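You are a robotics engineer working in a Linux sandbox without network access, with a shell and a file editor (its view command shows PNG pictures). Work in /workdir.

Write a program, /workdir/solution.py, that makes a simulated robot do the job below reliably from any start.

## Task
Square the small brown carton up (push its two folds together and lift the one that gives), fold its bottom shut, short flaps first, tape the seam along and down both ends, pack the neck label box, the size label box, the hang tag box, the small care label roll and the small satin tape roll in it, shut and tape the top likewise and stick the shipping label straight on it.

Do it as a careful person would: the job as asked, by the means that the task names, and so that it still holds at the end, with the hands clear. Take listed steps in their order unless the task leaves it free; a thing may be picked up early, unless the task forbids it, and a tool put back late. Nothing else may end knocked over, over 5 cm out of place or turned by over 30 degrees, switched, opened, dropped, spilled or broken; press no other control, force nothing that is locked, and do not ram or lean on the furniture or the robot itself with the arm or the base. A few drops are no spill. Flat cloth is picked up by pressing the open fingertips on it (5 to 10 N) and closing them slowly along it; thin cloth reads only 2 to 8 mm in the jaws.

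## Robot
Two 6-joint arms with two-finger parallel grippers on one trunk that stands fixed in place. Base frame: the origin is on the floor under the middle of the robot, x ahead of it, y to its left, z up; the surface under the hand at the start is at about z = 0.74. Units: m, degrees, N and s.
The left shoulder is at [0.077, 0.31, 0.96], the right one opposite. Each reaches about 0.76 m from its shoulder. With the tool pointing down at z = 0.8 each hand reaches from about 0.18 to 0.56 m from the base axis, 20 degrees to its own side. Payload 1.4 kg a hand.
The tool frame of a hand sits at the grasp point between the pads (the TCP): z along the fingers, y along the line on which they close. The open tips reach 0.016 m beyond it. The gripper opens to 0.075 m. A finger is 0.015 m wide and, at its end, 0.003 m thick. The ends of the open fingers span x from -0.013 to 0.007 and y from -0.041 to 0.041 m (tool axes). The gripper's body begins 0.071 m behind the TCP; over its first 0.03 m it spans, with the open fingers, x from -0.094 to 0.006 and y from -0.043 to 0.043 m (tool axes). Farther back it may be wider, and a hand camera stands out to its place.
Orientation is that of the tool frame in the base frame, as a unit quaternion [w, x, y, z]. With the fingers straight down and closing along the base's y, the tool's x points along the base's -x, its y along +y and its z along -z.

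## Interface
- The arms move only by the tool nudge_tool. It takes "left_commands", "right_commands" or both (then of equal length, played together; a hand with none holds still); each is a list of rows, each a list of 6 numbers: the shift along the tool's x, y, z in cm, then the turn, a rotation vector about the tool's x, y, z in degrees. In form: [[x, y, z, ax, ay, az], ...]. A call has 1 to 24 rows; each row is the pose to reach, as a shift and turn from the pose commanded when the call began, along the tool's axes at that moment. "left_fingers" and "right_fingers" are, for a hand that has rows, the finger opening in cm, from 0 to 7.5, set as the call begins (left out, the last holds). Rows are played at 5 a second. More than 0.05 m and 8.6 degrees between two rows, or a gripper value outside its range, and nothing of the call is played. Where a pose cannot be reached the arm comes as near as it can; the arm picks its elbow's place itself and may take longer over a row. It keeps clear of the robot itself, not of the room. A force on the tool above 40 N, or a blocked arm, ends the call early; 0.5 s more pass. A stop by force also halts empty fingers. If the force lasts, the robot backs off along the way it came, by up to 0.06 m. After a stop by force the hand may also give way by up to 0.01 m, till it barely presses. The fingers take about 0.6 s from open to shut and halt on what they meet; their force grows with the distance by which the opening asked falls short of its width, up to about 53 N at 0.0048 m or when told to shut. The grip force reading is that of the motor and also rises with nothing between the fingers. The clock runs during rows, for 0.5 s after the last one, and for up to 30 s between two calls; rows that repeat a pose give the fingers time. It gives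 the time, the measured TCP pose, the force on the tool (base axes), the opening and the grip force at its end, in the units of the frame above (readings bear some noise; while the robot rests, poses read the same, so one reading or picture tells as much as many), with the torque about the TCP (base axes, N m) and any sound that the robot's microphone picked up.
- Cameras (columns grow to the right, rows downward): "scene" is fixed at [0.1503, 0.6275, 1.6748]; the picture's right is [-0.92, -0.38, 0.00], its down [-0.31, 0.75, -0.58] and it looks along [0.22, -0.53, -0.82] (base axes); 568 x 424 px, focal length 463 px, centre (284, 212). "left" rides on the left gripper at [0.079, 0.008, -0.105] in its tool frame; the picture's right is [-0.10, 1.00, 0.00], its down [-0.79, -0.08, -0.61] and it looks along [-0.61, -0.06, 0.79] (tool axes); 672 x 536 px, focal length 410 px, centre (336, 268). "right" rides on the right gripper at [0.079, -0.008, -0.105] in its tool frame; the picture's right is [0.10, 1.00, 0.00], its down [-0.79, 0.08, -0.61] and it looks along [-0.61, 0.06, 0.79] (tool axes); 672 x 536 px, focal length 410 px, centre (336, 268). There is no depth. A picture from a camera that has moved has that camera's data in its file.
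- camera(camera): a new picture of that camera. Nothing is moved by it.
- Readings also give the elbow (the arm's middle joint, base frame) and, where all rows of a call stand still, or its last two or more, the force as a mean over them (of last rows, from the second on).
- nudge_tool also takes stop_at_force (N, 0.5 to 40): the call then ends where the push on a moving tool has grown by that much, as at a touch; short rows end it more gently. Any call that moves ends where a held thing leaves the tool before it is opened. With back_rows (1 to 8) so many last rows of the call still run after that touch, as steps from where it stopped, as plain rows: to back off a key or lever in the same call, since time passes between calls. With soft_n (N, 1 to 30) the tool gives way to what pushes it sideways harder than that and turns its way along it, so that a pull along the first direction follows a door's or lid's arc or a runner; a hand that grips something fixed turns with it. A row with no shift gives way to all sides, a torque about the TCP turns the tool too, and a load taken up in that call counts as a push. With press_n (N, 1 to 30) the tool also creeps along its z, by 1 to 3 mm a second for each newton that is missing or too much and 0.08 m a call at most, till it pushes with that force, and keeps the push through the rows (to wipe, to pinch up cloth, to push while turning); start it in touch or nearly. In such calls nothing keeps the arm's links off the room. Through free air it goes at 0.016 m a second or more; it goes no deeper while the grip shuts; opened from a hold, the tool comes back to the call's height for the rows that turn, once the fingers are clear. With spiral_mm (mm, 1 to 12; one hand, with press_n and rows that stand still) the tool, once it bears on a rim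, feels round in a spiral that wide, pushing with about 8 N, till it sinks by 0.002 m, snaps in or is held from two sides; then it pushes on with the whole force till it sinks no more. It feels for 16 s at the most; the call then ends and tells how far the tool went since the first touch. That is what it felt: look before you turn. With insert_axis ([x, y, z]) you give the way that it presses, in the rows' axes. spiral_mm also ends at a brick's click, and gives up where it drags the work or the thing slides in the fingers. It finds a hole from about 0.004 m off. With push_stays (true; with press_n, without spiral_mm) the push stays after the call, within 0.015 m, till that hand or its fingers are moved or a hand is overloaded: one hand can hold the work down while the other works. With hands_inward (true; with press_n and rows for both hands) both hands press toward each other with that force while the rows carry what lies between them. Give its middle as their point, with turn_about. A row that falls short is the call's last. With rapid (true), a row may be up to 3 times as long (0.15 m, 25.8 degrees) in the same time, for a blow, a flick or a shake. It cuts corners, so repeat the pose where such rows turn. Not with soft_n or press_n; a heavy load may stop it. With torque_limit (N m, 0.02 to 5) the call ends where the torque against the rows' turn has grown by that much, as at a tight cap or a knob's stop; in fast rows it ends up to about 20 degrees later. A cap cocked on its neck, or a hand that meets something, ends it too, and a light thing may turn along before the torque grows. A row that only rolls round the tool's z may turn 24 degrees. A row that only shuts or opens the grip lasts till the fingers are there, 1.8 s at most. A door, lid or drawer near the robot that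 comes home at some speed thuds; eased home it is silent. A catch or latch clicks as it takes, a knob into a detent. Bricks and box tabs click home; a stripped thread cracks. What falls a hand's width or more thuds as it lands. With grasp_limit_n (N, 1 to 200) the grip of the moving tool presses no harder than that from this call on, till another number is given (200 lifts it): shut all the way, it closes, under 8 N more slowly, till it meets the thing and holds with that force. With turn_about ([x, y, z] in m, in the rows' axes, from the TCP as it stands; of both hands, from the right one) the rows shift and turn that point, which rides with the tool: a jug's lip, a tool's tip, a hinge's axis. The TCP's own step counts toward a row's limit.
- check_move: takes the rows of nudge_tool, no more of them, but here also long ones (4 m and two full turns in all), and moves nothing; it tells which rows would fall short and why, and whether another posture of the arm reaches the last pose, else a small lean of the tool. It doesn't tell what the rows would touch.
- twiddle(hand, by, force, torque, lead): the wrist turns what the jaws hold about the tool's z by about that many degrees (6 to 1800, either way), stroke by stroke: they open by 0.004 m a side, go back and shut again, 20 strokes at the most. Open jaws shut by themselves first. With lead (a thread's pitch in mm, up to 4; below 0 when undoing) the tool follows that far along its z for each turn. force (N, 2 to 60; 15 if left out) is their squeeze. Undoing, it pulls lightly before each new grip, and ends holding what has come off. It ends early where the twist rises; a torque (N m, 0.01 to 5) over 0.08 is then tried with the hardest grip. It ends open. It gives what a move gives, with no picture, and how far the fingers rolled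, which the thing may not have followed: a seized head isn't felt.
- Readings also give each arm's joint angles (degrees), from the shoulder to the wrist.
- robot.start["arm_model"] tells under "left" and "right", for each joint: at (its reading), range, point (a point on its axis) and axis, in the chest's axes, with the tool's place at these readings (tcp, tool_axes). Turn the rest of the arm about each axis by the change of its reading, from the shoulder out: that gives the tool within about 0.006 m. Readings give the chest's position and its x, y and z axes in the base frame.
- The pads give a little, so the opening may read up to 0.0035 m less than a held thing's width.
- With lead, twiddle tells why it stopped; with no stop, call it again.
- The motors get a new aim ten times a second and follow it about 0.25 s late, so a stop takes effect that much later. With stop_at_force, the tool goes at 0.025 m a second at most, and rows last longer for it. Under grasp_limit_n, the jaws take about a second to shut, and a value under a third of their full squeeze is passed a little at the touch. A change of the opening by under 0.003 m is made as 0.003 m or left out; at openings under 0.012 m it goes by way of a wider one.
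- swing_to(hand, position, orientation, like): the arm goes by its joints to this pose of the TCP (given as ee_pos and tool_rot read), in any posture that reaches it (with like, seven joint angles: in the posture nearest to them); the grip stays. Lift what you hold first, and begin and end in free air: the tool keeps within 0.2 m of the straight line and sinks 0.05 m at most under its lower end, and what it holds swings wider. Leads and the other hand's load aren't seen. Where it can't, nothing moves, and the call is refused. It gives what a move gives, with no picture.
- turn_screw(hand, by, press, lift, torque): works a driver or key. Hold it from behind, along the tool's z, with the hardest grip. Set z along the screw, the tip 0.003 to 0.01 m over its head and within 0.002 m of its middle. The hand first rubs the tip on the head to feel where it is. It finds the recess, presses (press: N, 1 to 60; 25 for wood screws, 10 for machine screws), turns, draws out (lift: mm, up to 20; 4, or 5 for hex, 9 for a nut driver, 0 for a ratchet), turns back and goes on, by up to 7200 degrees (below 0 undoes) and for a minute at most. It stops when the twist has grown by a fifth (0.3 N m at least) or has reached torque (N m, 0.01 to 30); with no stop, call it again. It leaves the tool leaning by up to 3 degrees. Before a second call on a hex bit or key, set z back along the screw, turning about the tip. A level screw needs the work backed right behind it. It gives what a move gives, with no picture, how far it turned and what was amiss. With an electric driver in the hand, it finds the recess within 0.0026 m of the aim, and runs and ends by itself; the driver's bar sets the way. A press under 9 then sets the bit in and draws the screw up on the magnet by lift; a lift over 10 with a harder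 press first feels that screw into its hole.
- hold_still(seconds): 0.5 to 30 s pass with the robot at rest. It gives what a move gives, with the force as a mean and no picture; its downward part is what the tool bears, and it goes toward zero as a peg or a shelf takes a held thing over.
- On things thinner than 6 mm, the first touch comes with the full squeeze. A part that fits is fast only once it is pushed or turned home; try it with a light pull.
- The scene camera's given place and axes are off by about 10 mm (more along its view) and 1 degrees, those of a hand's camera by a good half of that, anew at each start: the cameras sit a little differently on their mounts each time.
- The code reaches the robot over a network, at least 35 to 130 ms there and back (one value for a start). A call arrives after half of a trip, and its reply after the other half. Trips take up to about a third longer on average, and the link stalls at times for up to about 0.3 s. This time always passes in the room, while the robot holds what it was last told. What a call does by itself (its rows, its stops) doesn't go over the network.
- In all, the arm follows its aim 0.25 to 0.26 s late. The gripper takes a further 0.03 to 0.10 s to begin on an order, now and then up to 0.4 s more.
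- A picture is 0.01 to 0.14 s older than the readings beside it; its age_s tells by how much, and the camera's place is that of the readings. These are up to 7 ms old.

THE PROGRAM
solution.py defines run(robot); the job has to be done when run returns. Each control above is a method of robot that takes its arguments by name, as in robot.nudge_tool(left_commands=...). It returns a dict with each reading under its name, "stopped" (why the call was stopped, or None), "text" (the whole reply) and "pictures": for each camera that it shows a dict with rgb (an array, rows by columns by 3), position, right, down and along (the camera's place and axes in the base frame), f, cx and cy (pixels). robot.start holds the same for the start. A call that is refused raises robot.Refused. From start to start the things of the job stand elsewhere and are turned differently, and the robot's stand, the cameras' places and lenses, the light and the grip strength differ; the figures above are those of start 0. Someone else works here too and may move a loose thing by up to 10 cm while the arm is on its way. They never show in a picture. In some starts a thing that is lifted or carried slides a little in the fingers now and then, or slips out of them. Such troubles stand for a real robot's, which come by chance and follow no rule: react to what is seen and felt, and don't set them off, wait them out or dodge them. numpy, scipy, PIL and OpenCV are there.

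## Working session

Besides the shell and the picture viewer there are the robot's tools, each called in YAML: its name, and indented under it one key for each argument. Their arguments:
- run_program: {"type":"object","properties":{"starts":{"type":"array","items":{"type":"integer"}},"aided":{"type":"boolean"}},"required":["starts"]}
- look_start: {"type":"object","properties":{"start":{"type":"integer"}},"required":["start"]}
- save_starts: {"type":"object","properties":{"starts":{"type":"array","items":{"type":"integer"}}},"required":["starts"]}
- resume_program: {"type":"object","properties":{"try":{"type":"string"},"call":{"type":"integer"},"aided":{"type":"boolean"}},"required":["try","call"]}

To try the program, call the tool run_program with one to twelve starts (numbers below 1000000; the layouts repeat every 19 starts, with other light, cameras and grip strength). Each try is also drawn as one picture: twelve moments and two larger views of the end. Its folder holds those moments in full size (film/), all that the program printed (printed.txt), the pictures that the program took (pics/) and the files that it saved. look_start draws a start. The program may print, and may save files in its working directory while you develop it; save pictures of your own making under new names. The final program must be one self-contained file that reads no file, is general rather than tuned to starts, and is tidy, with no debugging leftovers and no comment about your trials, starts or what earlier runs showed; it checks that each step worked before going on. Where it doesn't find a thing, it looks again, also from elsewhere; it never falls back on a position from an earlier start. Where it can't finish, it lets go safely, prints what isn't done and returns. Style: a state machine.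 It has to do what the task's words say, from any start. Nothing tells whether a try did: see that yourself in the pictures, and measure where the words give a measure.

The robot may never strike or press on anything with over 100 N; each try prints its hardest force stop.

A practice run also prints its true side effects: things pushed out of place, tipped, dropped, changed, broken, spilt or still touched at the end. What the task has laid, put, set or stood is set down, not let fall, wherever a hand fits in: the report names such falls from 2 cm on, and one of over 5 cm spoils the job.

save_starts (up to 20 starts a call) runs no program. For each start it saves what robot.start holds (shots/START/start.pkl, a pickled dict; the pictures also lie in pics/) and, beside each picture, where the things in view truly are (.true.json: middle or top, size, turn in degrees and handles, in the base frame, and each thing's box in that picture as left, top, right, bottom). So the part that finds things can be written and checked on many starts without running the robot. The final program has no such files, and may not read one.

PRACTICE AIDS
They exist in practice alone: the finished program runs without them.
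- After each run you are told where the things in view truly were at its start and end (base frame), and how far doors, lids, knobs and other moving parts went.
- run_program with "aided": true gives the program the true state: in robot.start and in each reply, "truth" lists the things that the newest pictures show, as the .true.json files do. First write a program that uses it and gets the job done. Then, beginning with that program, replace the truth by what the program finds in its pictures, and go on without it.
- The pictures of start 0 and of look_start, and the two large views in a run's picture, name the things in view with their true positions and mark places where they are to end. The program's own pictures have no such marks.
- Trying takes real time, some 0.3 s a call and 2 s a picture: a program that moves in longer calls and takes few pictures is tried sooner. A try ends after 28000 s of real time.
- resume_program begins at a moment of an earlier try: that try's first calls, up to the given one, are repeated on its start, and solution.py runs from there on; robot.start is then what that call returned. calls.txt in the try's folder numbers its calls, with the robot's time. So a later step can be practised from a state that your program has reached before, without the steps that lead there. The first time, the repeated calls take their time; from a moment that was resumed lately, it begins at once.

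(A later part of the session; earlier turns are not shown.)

View /workdir/tmp/m.png

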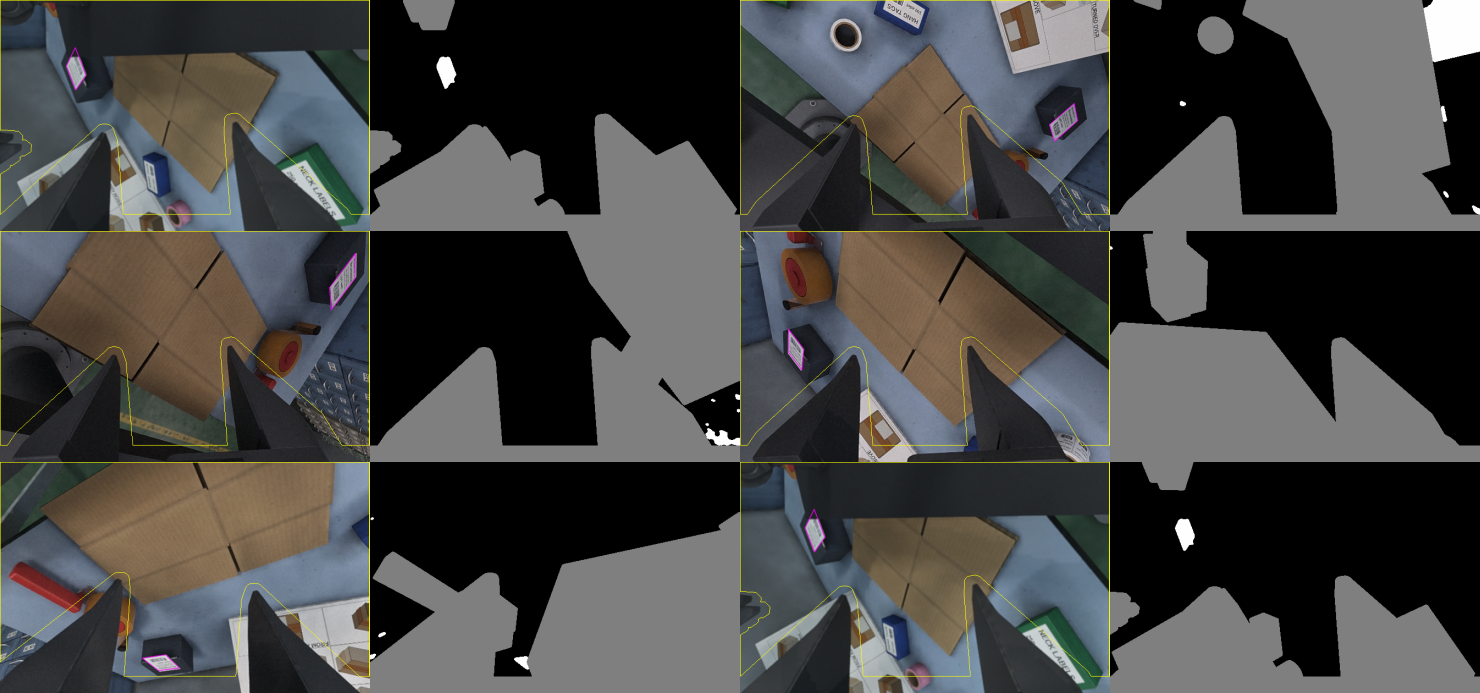

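```bash
cd /workdir; grep -c "catch_tape" runs/07[7-9]*/log.txt runs/080*/log.txt | tr '\n' ' '; grep "not heard" runs/07[1-9]*/log.txt runs/080*/log.txt; cat dev/tape.py; python dev/tape.py 080 | cut -c1-220
```

```text
runs/077_start1/log.txt:2 runs/077_start12/log.txt:2 runs/077_start13/log.txt:4 runs/077_start17/log.txt:0 runs/077_start2/log.txt:4 runs/077_start4/log.txt:8 runs/077_start6/log.txt:0 runs/077_start8/log.txt:0 runs/078_start6/log.txt:0 runs/079_start6/log.txt:0 runs/080_start0/log.txt:0 runs/080_start10/log.txt:0 runs/080_start11/log.txt:4 runs/080_start14/log.txt:0 runs/080_start3/log.txt:4 runs/080_start5/log.txt:4 runs/080_start7/log.txt:0 runs/080_start9/log.txt:6 runs/072_start13/log.txt:298   566 PRINT the tape was not heard to catch
runs/080_start9/log.txt:202   368 PRINT the tape was not heard to catch
"python dev/tape.py RUNGLOB: per taping: carton drift [across,along,yaw], right-hand lag <across,along,up>, sounds"
import sys,re,glob,math
for d in sorted(glob.glob(f'/workdir/runs/{sys.argv[1]}*')):
    out=None;yaw=43
    for l in open(d+'/log.txt'):
        w=l.split()
        if len(w)<4: continue
        if w[2]=='fit' and w[4]=='carton': yaw=float(w[6])
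        if w[2]=='STATE':
            if out and w[4] not in('tape','check_tape'): print(d[-9:],' '.join(out)); out=None
            if w[4]=='tape': out=[f'@{w[0]}']
            continue
        if out is None: continue
        if w[2]=='TEXT': out.append(' '.join(w[4:])[:20].replace('rip','r')); continue
        if w[2]=='share': out.append(w[3][0]); continue
        if w[2]=='GUN': out.append('GUN '+' '.join(w[3:])); continue
        if not re.match(r'tape(/catch_tape)?:',w[2]): continue
        m=re.search(r'err \((-?\d+),(-?\d+),(-?\d+)\) (-?\d+)',l)
        c,s=math.cos(math.radians(yaw)),math.sin(math.radians(yaw)); R=lambda x,y:f'{c*float(x)+s*float(y):.0f},{-s*float(x)+c*float(y):.0f}'
        out.append((f"[{R(m[1],m[2])},{m[4]}]" if m else '')+''.join(f'<{R(x,y)},{z}>' for a,x,y,z in re.findall(r'([LR]) lag\((-?\d+),(-?\d+),(-?\d+)',l)))
    if out: print(d[-9:],' '.join(out))
0_start11 @208 r [2,-1,0]<1,-0,-2> r [3,-0,0]<1,1,-8> [3,-0,0]<2,2,-1> r, r [3,-0,0]<0,8,-4> r, r, r [2,-1,0]<-1,-3,-8> r, r [2,-1,0]<-0,-1,1> r [2,-1,0]<-1,-1,1> [2,-1,0]<-1,-1,1> snap T T T T
0_start11 @414 r [2,2,0]<1,3,-2> r [2,2,0]<1,4,-3> [2,2,0]<2,2,-0> r, r [2,2,0]<1,7,-1> r, r, r [2,2,0]<-2,-4,-7> r [2,2,0]<0,-0,6> r [2,2,0]<-1,1,-1> [2,2,0]<0,0,3> snap T T T T
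80_start3 @252 r [1,3,1]<2,3,-5> r [1,3,1]<2,4,-10> [1,3,1]<3,3,-1> r, r [1,3,1]<0,10,-5> r, r, r [-1,2,1]<-1,-4,-9> r [-1,2,1]<1,-1,4> r [-1,1,1]<-1,1,-2> [-1,1,1]<0,1,1> snap T T T T
80_start3 @465 r [0,-0,0]<0,3,-4> r [0,-0,0]<1,2,-6> r [0,-0,0]<2,4,-1> r, r [0,-0,0]<1,7,-5> r, r, r [0,-0,0]<-1,-4,-8> r [0,-0,0]<1,-2,-3> r [0,-0,0]<-1,-1,-5> [0,-0,0]<0,0,3> snap T T T T
80_start5 @276 r [5,2,0]<1,1,-4> r [6,1,0]<1,1,-9> [6,1,0]<1,2,-1> r, r [6,1,0]<2,8,-6> r, r, r [1,2,0]<-0,-4,-9> r [1,1,0]<1,-4,2> r [1,1,0]<-1,-4,-0> [1,1,0]<-0,-1,1> snap T T T T
80_start5 @474 r [3,-0,1]<-1,-1,-3> r [3,-0,1]<0,0,-4> r [3,-0,1]<2,3,-1> r, r [3,-0,1]<1,8,-3> r, r, r [3,-0,1]<-1,-4,-6> r [3,-0,1]<-2,-2,0> r [3,-0,1]<-2,-2,-5> [3,-0,1]<0,-0,2> snap T T T T
80_start9 @188 [1,-0,0]<-0,-1,-7> [2,1,0]<-0,-1,-12> [2,1,0]<0,1,-9> [4,1,1]<0,1,-14> [4,1,1]<1,4,-8> [6,1,3]<1,6,-15> [6,1,3]<1,3,-5> r [5,13,6]<-5,-45,-34> r snap [-39,115,-12]<-7,-25,-24> [-39,115,-12]<2,-23,9> [-39,1
80_start9 @233 in row 23 (right han
```

```bash
cd /workdir && cat -n src/j_layout.py
```

```text
     1	# --------------------------------------------------------------------------------- where each step takes place
     2	
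     3	SHIFTS = sorted(itertools.product(np.arange(-0.08, 0.061, 0.02), np.arange(-0.08, 0.161, 0.02), (0, -8, 8, 16)))
     4	GOODS_TOP = TABLE + 0.048
     5	
     6	
     7	def gap(points, boxes):
     8	    return box_gaps(points[None], 0.0, boxes).min()
     9	
    10	
    11	def low(points):
    12	    return KDTree(np.vstack([points[points[:, 2] < GOODS_TOP, :2], (9, 9)]))
    13	
    14	
    15	class Layout:
    16	    """Chooses a station for each step, within reach and clear of what must stay."""
    17	
    18	    def __init__(self, rig, scene):
    19	        self.arms = self.left, self.right = rig.arms
    20	        self.scene, self.table = scene, rig.table
    21	        gun = scene['tape gun']
    22	        self.fixed = scene.boxes(scene['carton'], gun, *GOODS)
    23	        self.parked = self.parking(gun)
    24	        self.before, after = self.fixed + gun.boxes(), self.fixed + self.parked.boxes()
    25	        self.stood = self.station(Carton(0.39, 0.02, -3, 'inverted', HANGING), self.shaping, self.before)
    26	        self.blank = self.station(Carton(0.42, 0.01, -3), self.erecting, self.before)
    27	        self.bottom = self.station(Carton(0.41, -0.02, 43, 'inverted', 90), self.closing, after)
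    28	        self.spit = self.station(Carton(0.39, 0.01, 0, 'inverted', 90), self.turning, after)
    29	        self.top = self.station(Carton(0.41, -0.02, 43, 'upright', 90), self.closing, after)
    30	        cartons = passing(sheared(self.stood), self.bottom) + passing(self.bottom, self.spit)
    31	        points = [lattice(carton.boxes()) for carton in cartons]
    32	        for cartons, reaches in (self.erecting(self.blank), self.shaping(self.stood), self.closing(self.bottom),
    33	                                 self.turning(self.spit)):
    34	            points += [lattice(carton.boxes()) for carton in cartons] + [reach.points() for reach in reaches]
    35	        self.needed = np.vstack(points)
    36	
    37	    def merit(self, cartons, reaches, boxes):
    38	        points = lattice([box for carton in cartons for box in carton.boxes()], 0.04)
    39	        value = min(1.0, gap(points, TRUNK + boxes) / 0.02,
    40	                    1 + self.table.margin(np.array([carton.over(0, 0, 0) for carton in cartons])).min() / 0.04 - 3)
    41	        return min([value] + [reach.ease(boxes) for reach in reaches])
    42	
    43	    def station(self, nominal, script, boxes):
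    44	        def cost(carton):
    45	            return 4 * math.dist(carton.place[:2], nominal.place[:2]) + abs(carton.yaw - nominal.yaw) / 60
    46	
    47	        return easiest([nominal.placed(nominal.place + shift) for shift in SHIFTS],
    48	                       lambda carton: self.merit(*script(carton), boxes), cost)[0]
    49	
    50	    def erecting(self, blank):
    51	        walls = (2, 30, 70, OVERBEND)
    52	        reaches = [Reach(self.left, [fence_pose(blank, wall) for wall in walls]),
    53	                   Reach(self.right, [arc_pose(blank, wall) for wall in walls], GAUGE),
    54	                   Reach(self.right, sum(self.righting(replace(blank, wall=SPRUNG)), []), 0.06)]
    55	        hanging = passing(self.stood.placed(blank.place), self.stood, 0.04, 12)
    56	        return [replace(blank, wall=wall) for wall in walls] + hanging, reaches
    57	
    58	    def righting(self, tube):
    59	        ways = {slant: righting_poses(tube, self.stood, slant) for slant in range(20, 46, 5)}
    60	        return ways[easiest(ways, lambda slant: Reach(self.right, sum(ways[slant], []), 0.06).ease([]),
    61	                            lambda slant: abs(slant - 30) / 60)[0]]
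    62	
    63	    def shaping(self, stood):
    64	        standing = [stood, replace(stood, yaw=stood.yaw - 5, wall=90.0), sheared(stood)]
    65	        return standing, [Reach(arm, [pinch_pose(arm, each, 0.01) for each in standing], 0.04) for arm in self.arms]
    66	
    67	    def closing(self, carton):
    68	        reaches = [Reach(arm, [pinch_pose(arm, carton, 0.01)], 0.04) for arm in self.arms]
    69	        for arm, folds in ((self.right, (RIGHT_FOLD, LEFT_FOLD)), (self.left, (FAR_FOLD, NEAR_FOLD))):
    70	            reaches += [Reach(arm, [fold.pose(carton, angle) for angle in (0, 20, 45, 95)])
    71	                        for fold in folds]
    72	        way = [*TAPE_START[:2], TAPE_RISE[3], *TAPE_FALL[[0, 2]], *TAPE_CUT[2:]]
    73	        reaches += [Reach(self.right, [BRIDGE.pose(carton, 100), pin_pose(carton)]),
    74	                    Reach(self.right, [taping_pose(carton, *row[:3]) for row in way], HANDLE, GUN_BALLS)]
    75	        return [carton], reaches + self.caging(carton)
    76	
    77	    def caging(self, carton):
    78	        return [Reach(arm, [cage_pose(arm, carton), cage_pose(arm, carton, 0.015, 0.04)], 0.05) for arm in self.arms]
    79	
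    80	    def turning(self, carton):
    81	        upright = replace(carton, stance='upright')
    82	        stages = ((SPIT_GRIP, 0, 0.02), (SPIT_CLEAR, 0), (SPIT_CLEAR, 80), (SPIT_CLEAR, SPIT_ROLL),
    83	                  (SPIT_DOWN, SPIT_ROLL), (SPIT_DOWN, SPIT_ROLL, 0.025))
    84	        reaches = [Reach(arm, [spit_pose(arm, carton, *stage) for stage in stages]) for arm in self.arms]
    85	        reaches += [Reach(arm, [pinch_pose(arm, upright, 0.01)], 0.04) for arm in self.arms]
    86	        berths = [(good, BERTHS[good.name]) for good in GOODS]
    87	        reaches.append(Reach(self.left, [Grasp(self.left, good, berth.pitch, berth.offset).pose(
    88	            berth.holding(good, upright)) for good, berth in berths], 0.06))
    89	        return [carton, upright], reaches + self.caging(carton)
    90	
    91	    def labelling(self, carton):
    92	        """Where the shut carton is to stand and how the label is held, so that it can be both peeled and laid."""
    93	        label, feeder = self.scene['shipping label'], self.scene['label feeder']
    94	        boxes = self.scene.boxes(carton, label, feeder)
    95	
    96	        @functools.lru_cache(None)
    97	        def peeling(hold):
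    98	            way = hold.peeling(label)
    99	            return min(Reach(self.right, way, 0.03, gap=0.012).ease(boxes + carton.boxes()),
   100	                       Reach(self.right, way, 0.03, gap=0.002).clearance(feeder.boxes()))
   101	
   102	        @functools.lru_cache(None)
   103	        def standing(place):
   104	            reaches = [Reach(self.left, [dab_pose(place, along) for along in (-0.04, 0.06)])]
   105	            if place is not carton:
   106	                reaches += self.caging(carton) + self.caging(place)
   107	            return self.merit([place, *passing(carton, place, 0.03, 12)], reaches, boxes + feeder.boxes())
   108	
   109	        def merit(option):
   110	            place, hold = option
   111	            if peeling(hold) < 0:
   112	                return peeling(hold) - 9
   113	            laying = Reach(self.right, hold.laying(place), 0.015, gap=0.01)
   114	            return min(peeling(hold), standing(place), laying.ease(boxes + feeder.boxes() + place.boxes()))
   115	
   116	        def cost(option):
   117	            place, hold = option
   118	            return (0.3 * (place is not carton) + abs(place.yaw - carton.yaw) / 300 + abs(hold.slant + 20) / 300
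   119	                    + math.dist(place.place[:2], carton.place[:2]) + (hold.peel + hold.lay - 46) / 200)
   120	
   121	        holds = [LabelHold(*values) for values in itertools.product(range(-60, 46, 15), (1, -1), (18, 30), (28, 38))]
   122	        places = itertools.product((0.41, 0.37), (-0.02, 0.04), (25, 10, -5, -20))
   123	        return easiest(itertools.product([carton, *map(carton.placed, places)], holds), merit, cost)[0]
   124	
   125	    def parking(self, gun):
   126	        """Where the gun waits, turned so that the wrist can take it the way round that taping needs."""
   127	        shape = apply(inverse(gun.frame), lattice(gun.boxes()))
   128	
   129	        def merit(place):
   130	            grips = [place.frame @ grip for grip in (TURNING_GRIP, TAPING_GRIP)]
   131	            value = min(Reach(self.right, grips + [raised(T, 0.05) for T in grips], 0.05).ease(self.fixed),
   132	                        self.table.margin(place.at(0.04, 0, 0)) / 0.06,
   133	                        1.5 + self.table.margin(apply(place.frame, shape)).min() / 0.06)
   134	            way = [T @ inverse(TURNING_GRIP) for T in line(gun.frame @ TURNING_GRIP, grips[0], 0.03, 15)]
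   135	            return min(value, gap(np.vstack([apply(T, shape) for T in way]), self.fixed) / 0.025)
   136	
   137	        def cost(place):
   138	            inward = apply(place.frame, shape)[:, 1].max() + 0.35
   139	            return math.dist(place.place[:2], gun.place[:2]) + 4 * max(0, inward) + abs(place.yaw - gun.yaw) / 500
   140	
   141	        spots = itertools.product(np.arange(-0.1, 0.53, 0.025), np.arange(-0.7, -0.39, 0.025))
   142	        places = [Gun(x, y, gun.yaw + wrap(self.right.bearing(vec(x, y)) + turn - gun.yaw))
   143	                  for x, y in spots for turn in (76, 90, -76)]
   144	        return easiest(places, merit, cost)[0]
   145	
   146	    def route(self, blank):
   147	        """The places through which the flat carton is dragged to its station."""
   148	        end = self.blank
   149	        vias = (blank, replace(blank, yaw=end.yaw), replace(end, yaw=blank.yaw), replace(blank, y=end.y))
   150	        routes = [passing(blank, via, turn=3) + passing(via, end, turn=3) for via in vias]
   151	        return min(routes, key=lambda route: len(route) / 2000 + sum(
   152	            max(0, 0.015 - gap(lattice(carton.boxes(), 0.04), self.before)) for carton in route))
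   153	
   154	    def keep_out(self, blank):
   155	        """The points near the table that the carton and the hands pass before the packing."""
   156	        points = np.vstack([self.needed, *(lattice(carton.boxes()) for carton in (blank, *self.route(blank)))])
   157	        return low(points)
   158	
   159	    def dragging(self, arm, route):
   160	        options = [(k / 50 + abs(turn) / 200, drag_poses(arm, route, spot, turn))
   161	                   for k, spot in enumerate(DRAG_SPOTS[arm.name]) for turn in (0, -45, 45)]
   162	        return easiest(options, lambda option: Reach(arm, option[1]).ease(self.before),
   163	                       lambda option: option[0])[0][1]
   164	
   165	    def anchor(self, carton):
   166	        """The way of pinning the carton that leaves most room for the gun and the arm that holds it."""
   167	        motion = rolling(self.right, carton, [*TAPE_FALL, *TAPE_CUT[1:]], 0.02)
   168	        gun, walls = Body(self.right, motion.rows, HANDLE, GUN_BALLS, motion.push), self.scene.boxes(carton)
   169	
   170	        def merit(T):
   171	            ease = Reach(self.left, [T]).ease(FIXTURES + walls)
   172	            if ease < 0:
   173	                return ease - 1
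   174	            hand = Body(self.left, self.left.postures(T)[0], 0.0, pushes=[np.r_[ANCHOR_PUSH, ZERO]])
   175	            return min(ease, hand.gap_to(gun).min() / 0.02)
   176	
   177	        return easiest(anchor_poses(carton), merit)[0]
   178	
   179	
   180	def grasps(arm, good, boxes, pitches=(10, 25, -5, 40, 52, -20), offsets=(0.0,), skews=(0.0,)):
   181	    """The ways in which an arm can take a good as it stands, the plainest first."""
   182	    bearing = arm.bearing(good.place)
   183	    along = bearing + wrap(good.yaw - bearing, 180)
   184	    yaws = [bearing + turn for turn in (0, -30, 30, -60, 60, -90, 90)] if good.round else [along, along + 180]
   185	    for skew, offset, yaw, pitch in itertools.product(skews, offsets, yaws, pitches):
   186	        grasp = Grasp(arm, replace(good, yaw=yaw), pitch, offset, skew)
   187	        if grasp.reach().ease(boxes) > 0.6:
   188	            yield grasp
   189	
   190	
   191	class Stowage:
   192	    """Keeps the goods that wait to be packed out of the way, and where the left hand can fetch them."""
   193	    DIRECT, HANDY, AWKWARD, STRANDED = range(4)
   194	
   195	    def __init__(self, layout, waiting, carton, keep_out=None):
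   196	        self.arms, self.scene, self.table = layout.arms, layout.scene, layout.table
   197	        self.waiting, self.carton = [self.scene[name] for name in waiting], carton
   198	        self.keep_out = keep_out or low(lattice(carton.boxes()))
   199	
   200	    def later(self, good):
   201	        """What is on the table when it is this good's turn."""
   202	        packed = self.waiting[:[other.name for other in self.waiting].index(good.name) + 1]
   203	        return self.scene.boxes(self.carton, *packed) + self.carton.boxes()
   204	
   205	    def fetching(self, good, boxes):
   206	        """How easily the good is then fetched, and the grasp."""
   207	        berth, (left, right) = BERTHS[good.name], self.arms
   208	        for grade, ways in enumerate((grasps(left, good, boxes, [berth.pitch], [berth.offset]),
   209	                                      grasps(left, good, boxes), grasps(right, good, boxes))):
   210	            for grasp in ways:
   211	                return grade, grasp
   212	        return self.STRANDED, None
   213	
   214	    def in_the_way(self, good, margin=0.012):
   215	        return self.keep_out.query(lattice(good.boxes())[:, :2])[0].min() < margin
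   216	
   217	    def misplaced(self):
   218	        return [good for good in self.waiting
   219	                if self.in_the_way(good) or self.fetching(good, self.later(good))[0] == self.STRANDED]
   220	
   221	    def takings(self, good):
   222	        """Some ways to take a good now, with either hand."""
   223	        boxes, end = self.scene.boxes(good), good.size[0] / 2 - 0.014
   224	        odd = {} if good.round else {'offsets': (0.0, -end, end), 'skews': (0, -15, 15, -25, 25)}
   225	        ways = [grasp for arm in self.arms for grasp in itertools.islice(grasps(arm, good, boxes, **odd), 6)]
   226	        return sorted(ways, key=lambda grasp: abs(grasp.skew) / 10 + bool(grasp.offset))
   227	
   228	    def places(self, good):
   229	        """Free places on the table for a good, turned in various ways."""
   230	        left, boxes = self.arms[0], self.scene.boxes(good)
   231	        points = lattice(TRUNK[:1] + boxes)
   232	        taken = KDTree(points[points[:, 2] < TABLE + 0.2, :2])
   233	        spots = np.array(list(itertools.product(np.arange(0.2, 0.74, 0.02), np.arange(-0.4, 0.6, 0.02))))
   234	        spots = spots[(self.table.margin(spots) > 0.03) & (taken.query(spots)[0] > 0.045)]
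   235	        for spot, turn in itertools.product(spots, (0,) if good.round else (0, -30, 30, -60, 60)):
   236	            place = good.placed((*spot, left.bearing(spot) + turn))
   237	            outline = place.solids()[0] if good.round else lattice(place.boxes(), 0.05)
   238	            fresh = math.dist(spot, good.place[:2]) > 0.02 or abs(wrap(place.yaw - good.yaw, 180)) > 20
   239	            if fresh and taken.query(outline[:, :2])[0].min() > 0.026 and self.table.margin(outline).min() > 0.01:
   240	                yield place
   241	
   242	    def relocation(self, good):
   243	        """A grasp and a better place for a good, or None."""
   244	        def badness(place):
   245	            if self.in_the_way(place, 0.012 if place is good else 0.02):
   246	                return 9
   247	            hindering = any(lane.query(lattice(place.boxes())[:, :2])[0].min() < 0.015 for lane in lanes)
   248	            return (0, 1, 2, 8)[self.fetching(place, later)[0]] + 1.5 * hindering
   249	
   250	        def carrying(place):
   251	            for grasp, turn in itertools.product(takings, (0, -40, 40) if good.round else (0, 180)):
   252	                bearing = grasp.arm.bearing(place.place)
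   253	                there = replace(place, yaw=bearing + turn + (0 if good.round else wrap(place.yaw - bearing, 180)))
   254	                if grasp.reach(there).ease(now) > 0.8:
   255	                    return grasp, there
   256	            return None
   257	
   258	        def merit(place):
   259	            value = badness(place)
   260	            return 1.0 - value if value < present and carrying(place) else -99.0
   261	
   262	        def cost(place):
   263	            return math.dist(place.place[:2], good.place[:2]) + 2 * max(0, 0.08 - self.table.margin(place.place))
   264	
   265	        earlier = itertools.takewhile(lambda other: other.name != good.name, self.waiting)
   266	        fetchings = [self.fetching(other, self.later(other))[1] for other in earlier if not self.in_the_way(other)]
   267	        lanes = [low(grasp.reach().points()) for grasp in fetchings if grasp]
   268	        now, later, takings = self.scene.boxes(good), self.later(good), self.takings(good)
   269	        present, places = badness(good), list(self.places(good))
   270	        place, value = easiest(places, merit, cost) if takings and places else (None, -99)
   271	        return carrying(place) if value > -90 else None
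```

```bash
cd /workdir && ls runs/080_start3; grep -h "PRINT" runs/07[2-9]*/log.txt runs/080*/log.txt | cut -d' ' -f4- | sed 's/^ *[0-9]* *PRINT//; s/^PRINT//' | cut -c1-70 | sort | uniq -c | sort -rn | head -30; grep -B6 "not where it was" runs/0[678]*/log.txt | grep " fit \| find \|PRINT" | cut -c1-170 | head -20
```

```text
calls.txt
film
film.png
log.txt
ov
pics
printed.txt
program.txt
scene.pkl
solution.py
st
survey.pkl
     17  review_tube: the carton does not look as it should
     10  square_up: the fold did not give
      7  square_up: a move was stopped (stopped in row 4 (right hand): the arm
      5  fold_far_flap: the left hand cannot reach a pose
      4  tape: a move was stopped (out of reach)
      4  stand_up: a move was stopped (out of reach)
      4  review_turn: the carton does not look as it should
      4  park_gun: a move was stopped (out of reach)
      4  clear_space: the neck label box is not where it was
      3  there is no better place for the hang tag box yet
      3  drag_blank: the carton does not look as it should
      2  the tape was not heard to catch
      2  tape: the tape broke on the way
      2  stick_label: the shipping label was not found
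      2  park_gun: no free way was found
      2  pack: the hang tag box was not found
      2  drag_blank: no free way was found
      2  check_tape: tape is missing toward the right end
      1  there is no better place for the satin tape roll yet
      1  there is no better place for the care label roll yet
      1  tape: no free way was found
      1  tape: a move was stopped (stopped in row 9 (right hand): the held thi
      1  tape: a move was stopped (stopped in row 23 (right hand): the arm was
      1  survey: the shipping label was not found
      1  square_up: the fingertips slid off the fold
      1  square_up: no free way was found
      1  pack: the hang tag box is not where it was
      1  pack: a move was stopped (stopped in row 7 (left hand): the held thin
      1  fold_short_flaps: the right flap did not fold
      1  fold_far_flap: the far flap did not fold
runs/061_start11/log.txt- 70   115     fit q0.50 care label roll (387,280) -4.0 | err (-2,-3) z756 2 tilt 0 [ov17]
runs/061_start11/log.txt- 70   115     find q0.54 care label roll (387,280) -4.0 | err (-2,-3) z756 2 tilt 0 [ov18]
runs/061_start11/log.txt- 70   115     find q0.54 care label roll (387,280) -4.0 | err (-2,-3) z756 2 tilt 0 [ov19]
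runs/061_start11/log.txt- 72   117     find q0.61 care label roll (388,280) -4.0 | err (-3,-3) z756 2 tilt 0 [ov20]
runs/061_start11/log.txt: 72   117 PRINT clear_space: the care label roll is not where it was
runs/061_start11/log.txt- 85   137     find q0.65 care label roll (388,277) -3.5 | err (-3,0) z756 1 tilt 0 [ov29]
runs/061_start11/log.txt- 87   140     find q0.52 care label roll (389,277) -3.5 | err (-4,-0) z756 1 tilt 0 [ov30]
runs/061_start11/log.txt- 89   142     find q0.75 care label roll (387,277) -3.5 | err (-2,0) z756 1 tilt 0 [ov31]
runs/061_start11/log.txt: 89   142 PRINT clear_space: the care label roll is not where it was
runs/061_start11/log.txt- 98   157     fit q0.50 care label roll (387,280) -4.1 | err (-2,-3) z756 2 tilt 0 [ov36]
runs/061_start11/log.txt- 98   157     find q0.50 care label roll (388,280) -4.1 | err (-3,-3) z756 2 tilt 0 [ov37]
runs/061_start11/log.txt- 98   157     find q0.50 care label roll (388,280) -4.1 | err (-3,-3) z756 2 tilt 0 [ov38]
runs/061_start11/log.txt-100   159     find q0.63 care label roll (388,280) -4.1 | err (-3,-3) z756 2 tilt 0 [ov39]
runs/061_start11/log.txt:100   159 PRINT clear_space: the care label roll is not where it was
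runs/061_start7/log.txt- 58   102     fit q0.48 neck label box (594,200) -10.5 | err (-41,2) z757 -1 tilt 0 [ov10]
runs/061_start7/log.txt- 58   102     find q0.48 neck label box (594,200) -10.5 | err (-41,2) z757 -1 tilt 0 [ov11]
runs/061_start7/log.txt- 60   104     fit q0.90 neck label box (559,205) -10.6 | err (-6,-3) z757 -1 tilt 0 [ov12]
runs/061_start7/log.txt: 60   104 PRINT clear_space: the neck label box is not where it was
runs/061_start7/log.txt- 66   110     fit q0.57 neck label box (520,214) -10.2 | err (33,-12) z757 -1 tilt 0 [ov13]
runs/061_start7/log.txt: 66   110 PRINT clear_space: the neck label box is not where it was
```

```bash
cd /workdir && grep -B8 "not where it was" runs/0[78]*/log.txt | grep " fit \| find \|PRINT" | cut -c1-170 | tail -22; grep -h "tape gun" runs/080*/log.txt | cut -c1-140 | head -30; cat runs/080_start3/printed.txt
```

```text
runs/072_start1/log.txt- 76   123     fit q0.50 neck label box (320,28) 40.8 | err (-1,-1) z757 1 tilt 0 [ov16]
runs/072_start1/log.txt- 76   123     find q0.42 neck label box (282,-5) 42.9 | err (37,33) z757 -1 tilt 0 [ov17]
runs/072_start1/log.txt- 78   127     fit q0.66 neck label box (318,29) 42.4 | err (1,-2) z757 -0 tilt 0 [ov18]
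runs/072_start1/log.txt: 78   127 PRINT clear_space: the neck label box is not where it was
runs/072_start1/log.txt- 83   134     fit q0.51 neck label box (320,29) 41.1 | err (-1,-2) z757 1 tilt 0 [ov19]
runs/072_start1/log.txt- 83   134     find q0.44 neck label box (285,-2) 42.8 | err (34,29) z757 -1 tilt 0 [ov20]
runs/072_start1/log.txt- 85   138     fit q0.67 neck label box (319,30) 42.3 | err (0,-2) z757 -0 tilt 0 [ov21]
runs/072_start1/log.txt: 85   138 PRINT clear_space: the neck label box is not where it was
runs/077_start1/log.txt-334   633     fit q0.93 carton (383,12) -8.0 upright w93 n0 f0 r0 l0 | err (1,-1,-0) 0 tilt 90 b0 r1 l-1 f0 W87 [ov40]
runs/077_start1/log.txt-336   642     fit q0.37 hang tag box (660,-202) 48.7 | err (57,48) z758 -23 tilt 0 [ov41]
runs/077_start1/log.txt-336   642     find q0.46 hang tag box (695,-189) 79.2 | err (22,35) z758 -54 tilt 0 [ov42]
runs/077_start1/log.txt-340   647     fit q0.81 hang tag box (722,-154) 25.2 | err (-5,1) z758 0 tilt 0 [ov43]
runs/077_start1/log.txt:340   647 PRINT pack: the hang tag box is not where it was
runs/077_start17/log.txt-276   338     fit q0.87 care label roll (557,286) -2.3 | err (-1,-2) z756 76 tilt 0 [ov43]
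runs/077_start17/log.txt-278   340     fit q0.83 satin tape roll (501,242) -11.1 | err (-2,1) z756 4 tilt 0 [ov44]
runs/077_start17/log.txt:278   340 PRINT clear_space: the satin tape roll is not where it was
runs/077_start8/log.txt-102   172     fit q0.76 hang tag box (702,-95) 28.5 | err (-6,-7) z758 -0 tilt 0 [ov22]
runs/077_start8/log.txt-104   176     fit q0.00 care label roll (535,102) -22.6 | err (81,22) z756 19 tilt 0 [ov23]
runs/077_start8/log.txt-104   176     find q0.00 care label roll (535,102) -22.6 | err (81,22) z756 19 tilt 0 [ov24]
runs/077_start8/log.txt-106   178     fit q0.00 care label roll (535,102) -22.6 | err (81,22) z756 19 tilt 0 [ov25]
runs/077_start8/log.txt-106   178     find q0.78 care label roll (619,127) -22.6 | err (-3,-3) z756 19 tilt 0 [ov26]
runs/077_start8/log.txt:106   178 PRINT clear_space: the care label roll is not where it was
 45    74     find q0.87 tape gun (551,-572) -12.1 |  [ov1]
 47    83 LAYOUT (440,10) -3.0 lyi (410,-20) 43.0 in (390,10) 0.0 inve (430,-20) 43.0 up tape gun (500,-550) 46.4
 46    80     find q0.89 tape gun (356,-529) -0.1 |  [ov1]
 50    90 LAYOUT (440,10) -3.0 lyi (410,20) 43.0 inv (390,10) 0.0 inve (430,-20) 43.0 up tape gun (350,-525) 38.2
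 53    80     find q0.88 tape gun (378,-491) -11.3 |  [ov1]
 53    80 LAYOUT (440,10) -3.0 lyi (410,0) 43.0 inve (390,10) 0.0 inve (430,-20) 43.0 up tape gun (350,-500) 41.4
161   282     fit q0.87 tape gun (376,-495) -11.3 | err (6,4) z769 0 tilt 0 [ov25]
169   298     fit q0.87 tape gun (353,-497) 41.8 | err (3,2) z769 0 tilt 0 [ov26]
212   388     fit q0.86 tape gun (349,-499) 41.6 |  [ov30]
377   706     fit q0.85 tape gun (346,-498) 41.8 | err (9,4) z769 0 tilt 0 [ov47]
416   790     fit q0.89 tape gun (349,-498) 42.0 |  [ov51]
492   927     fit q0.86 tape gun (351,-494) 42.0 | err (4,1) z769 -0 tilt 0 [ov56]
500   942     fit q0.87 tape gun (375,-494) -10.4 | err (5,-0) z769 -1 tilt 0 [ov57]
 63    93     find q0.82 tape gun (561,-456) 20.5 | err (3,1) z769 1 tilt 0 [ov1]
 63    93 LAYOUT (440,10) -3.0 lyi (410,0) 43.0 inve (410,10) 0.0 inve (430,-20) 43.0 up tape gun (525,-475) 55.4
 52    79     find q0.92 tape gun (430,-480) 2.0 | err (3,-1) z769 0 tilt 0 [ov1]
 52    79 LAYOUT (440,10) -3.0 lyi (410,-20) 43.0 in (390,10) 0.0 inve (430,-20) 43.0 up tape gun (375,-525) 40.5
207   338     fit q0.88 tape gun (430,-481) 1.9 | err (3,0) z769 0 tilt 0 [ov45]
215   353     fit q0.87 tape gun (374,-522) 40.4 | err (2,-0) z769 -0 tilt 0 [ov46]
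254   439     fit q0.90 tape gun (371,-523) 40.3 | err (4,1) z769 -0 tilt 0 [ov50]
427   767     fit q0.90 tape gun (369,-520) 40.3 | err (3,1) z769 -0 tilt 0 [ov67]
467   859     fit q0.85 tape gun (369,-521) 41.1 |  [ov71]
589  1079     fit q0.87 tape gun (369,-516) 42.2 | err (0,-2) z769 -0 tilt 0 [ov102]
597  1093     fit q0.88 tape gun (426,-477) 2.6 | err (2,-2) z769 -0 tilt 0 [ov103]
 62    85     find q0.82 tape gun (480,-607) -10.9 |  [ov1]
 64    93 LAYOUT (440,10) -3.0 lyi (410,20) 43.0 inv (410,10) 0.0 inve (430,-20) 43.0 up tape gun (475,-600) 40.1
231   377     fit q0.87 tape gun (480,-611) -11.3 | err (-2,1) z769 -0 tilt 0 [ov30]
239   393     fit q0.88 tape gun (481,-595) 39.3 | err (-2,-0) z769 -1 tilt 0 [ov31]
278   481     fit q0.86 tape gun (481,-597) 39.3 |  [ov35]
437   800     fit q0.87 tape gun (479,-594) 40.2 | err (-1,3) z769 -1 tilt 0 [ov50]
184 square_up: the fold did not give
202 review_tube: the carton does not look as it should
1001 stick_label: the shipping label was not found
end 57 None 6
```

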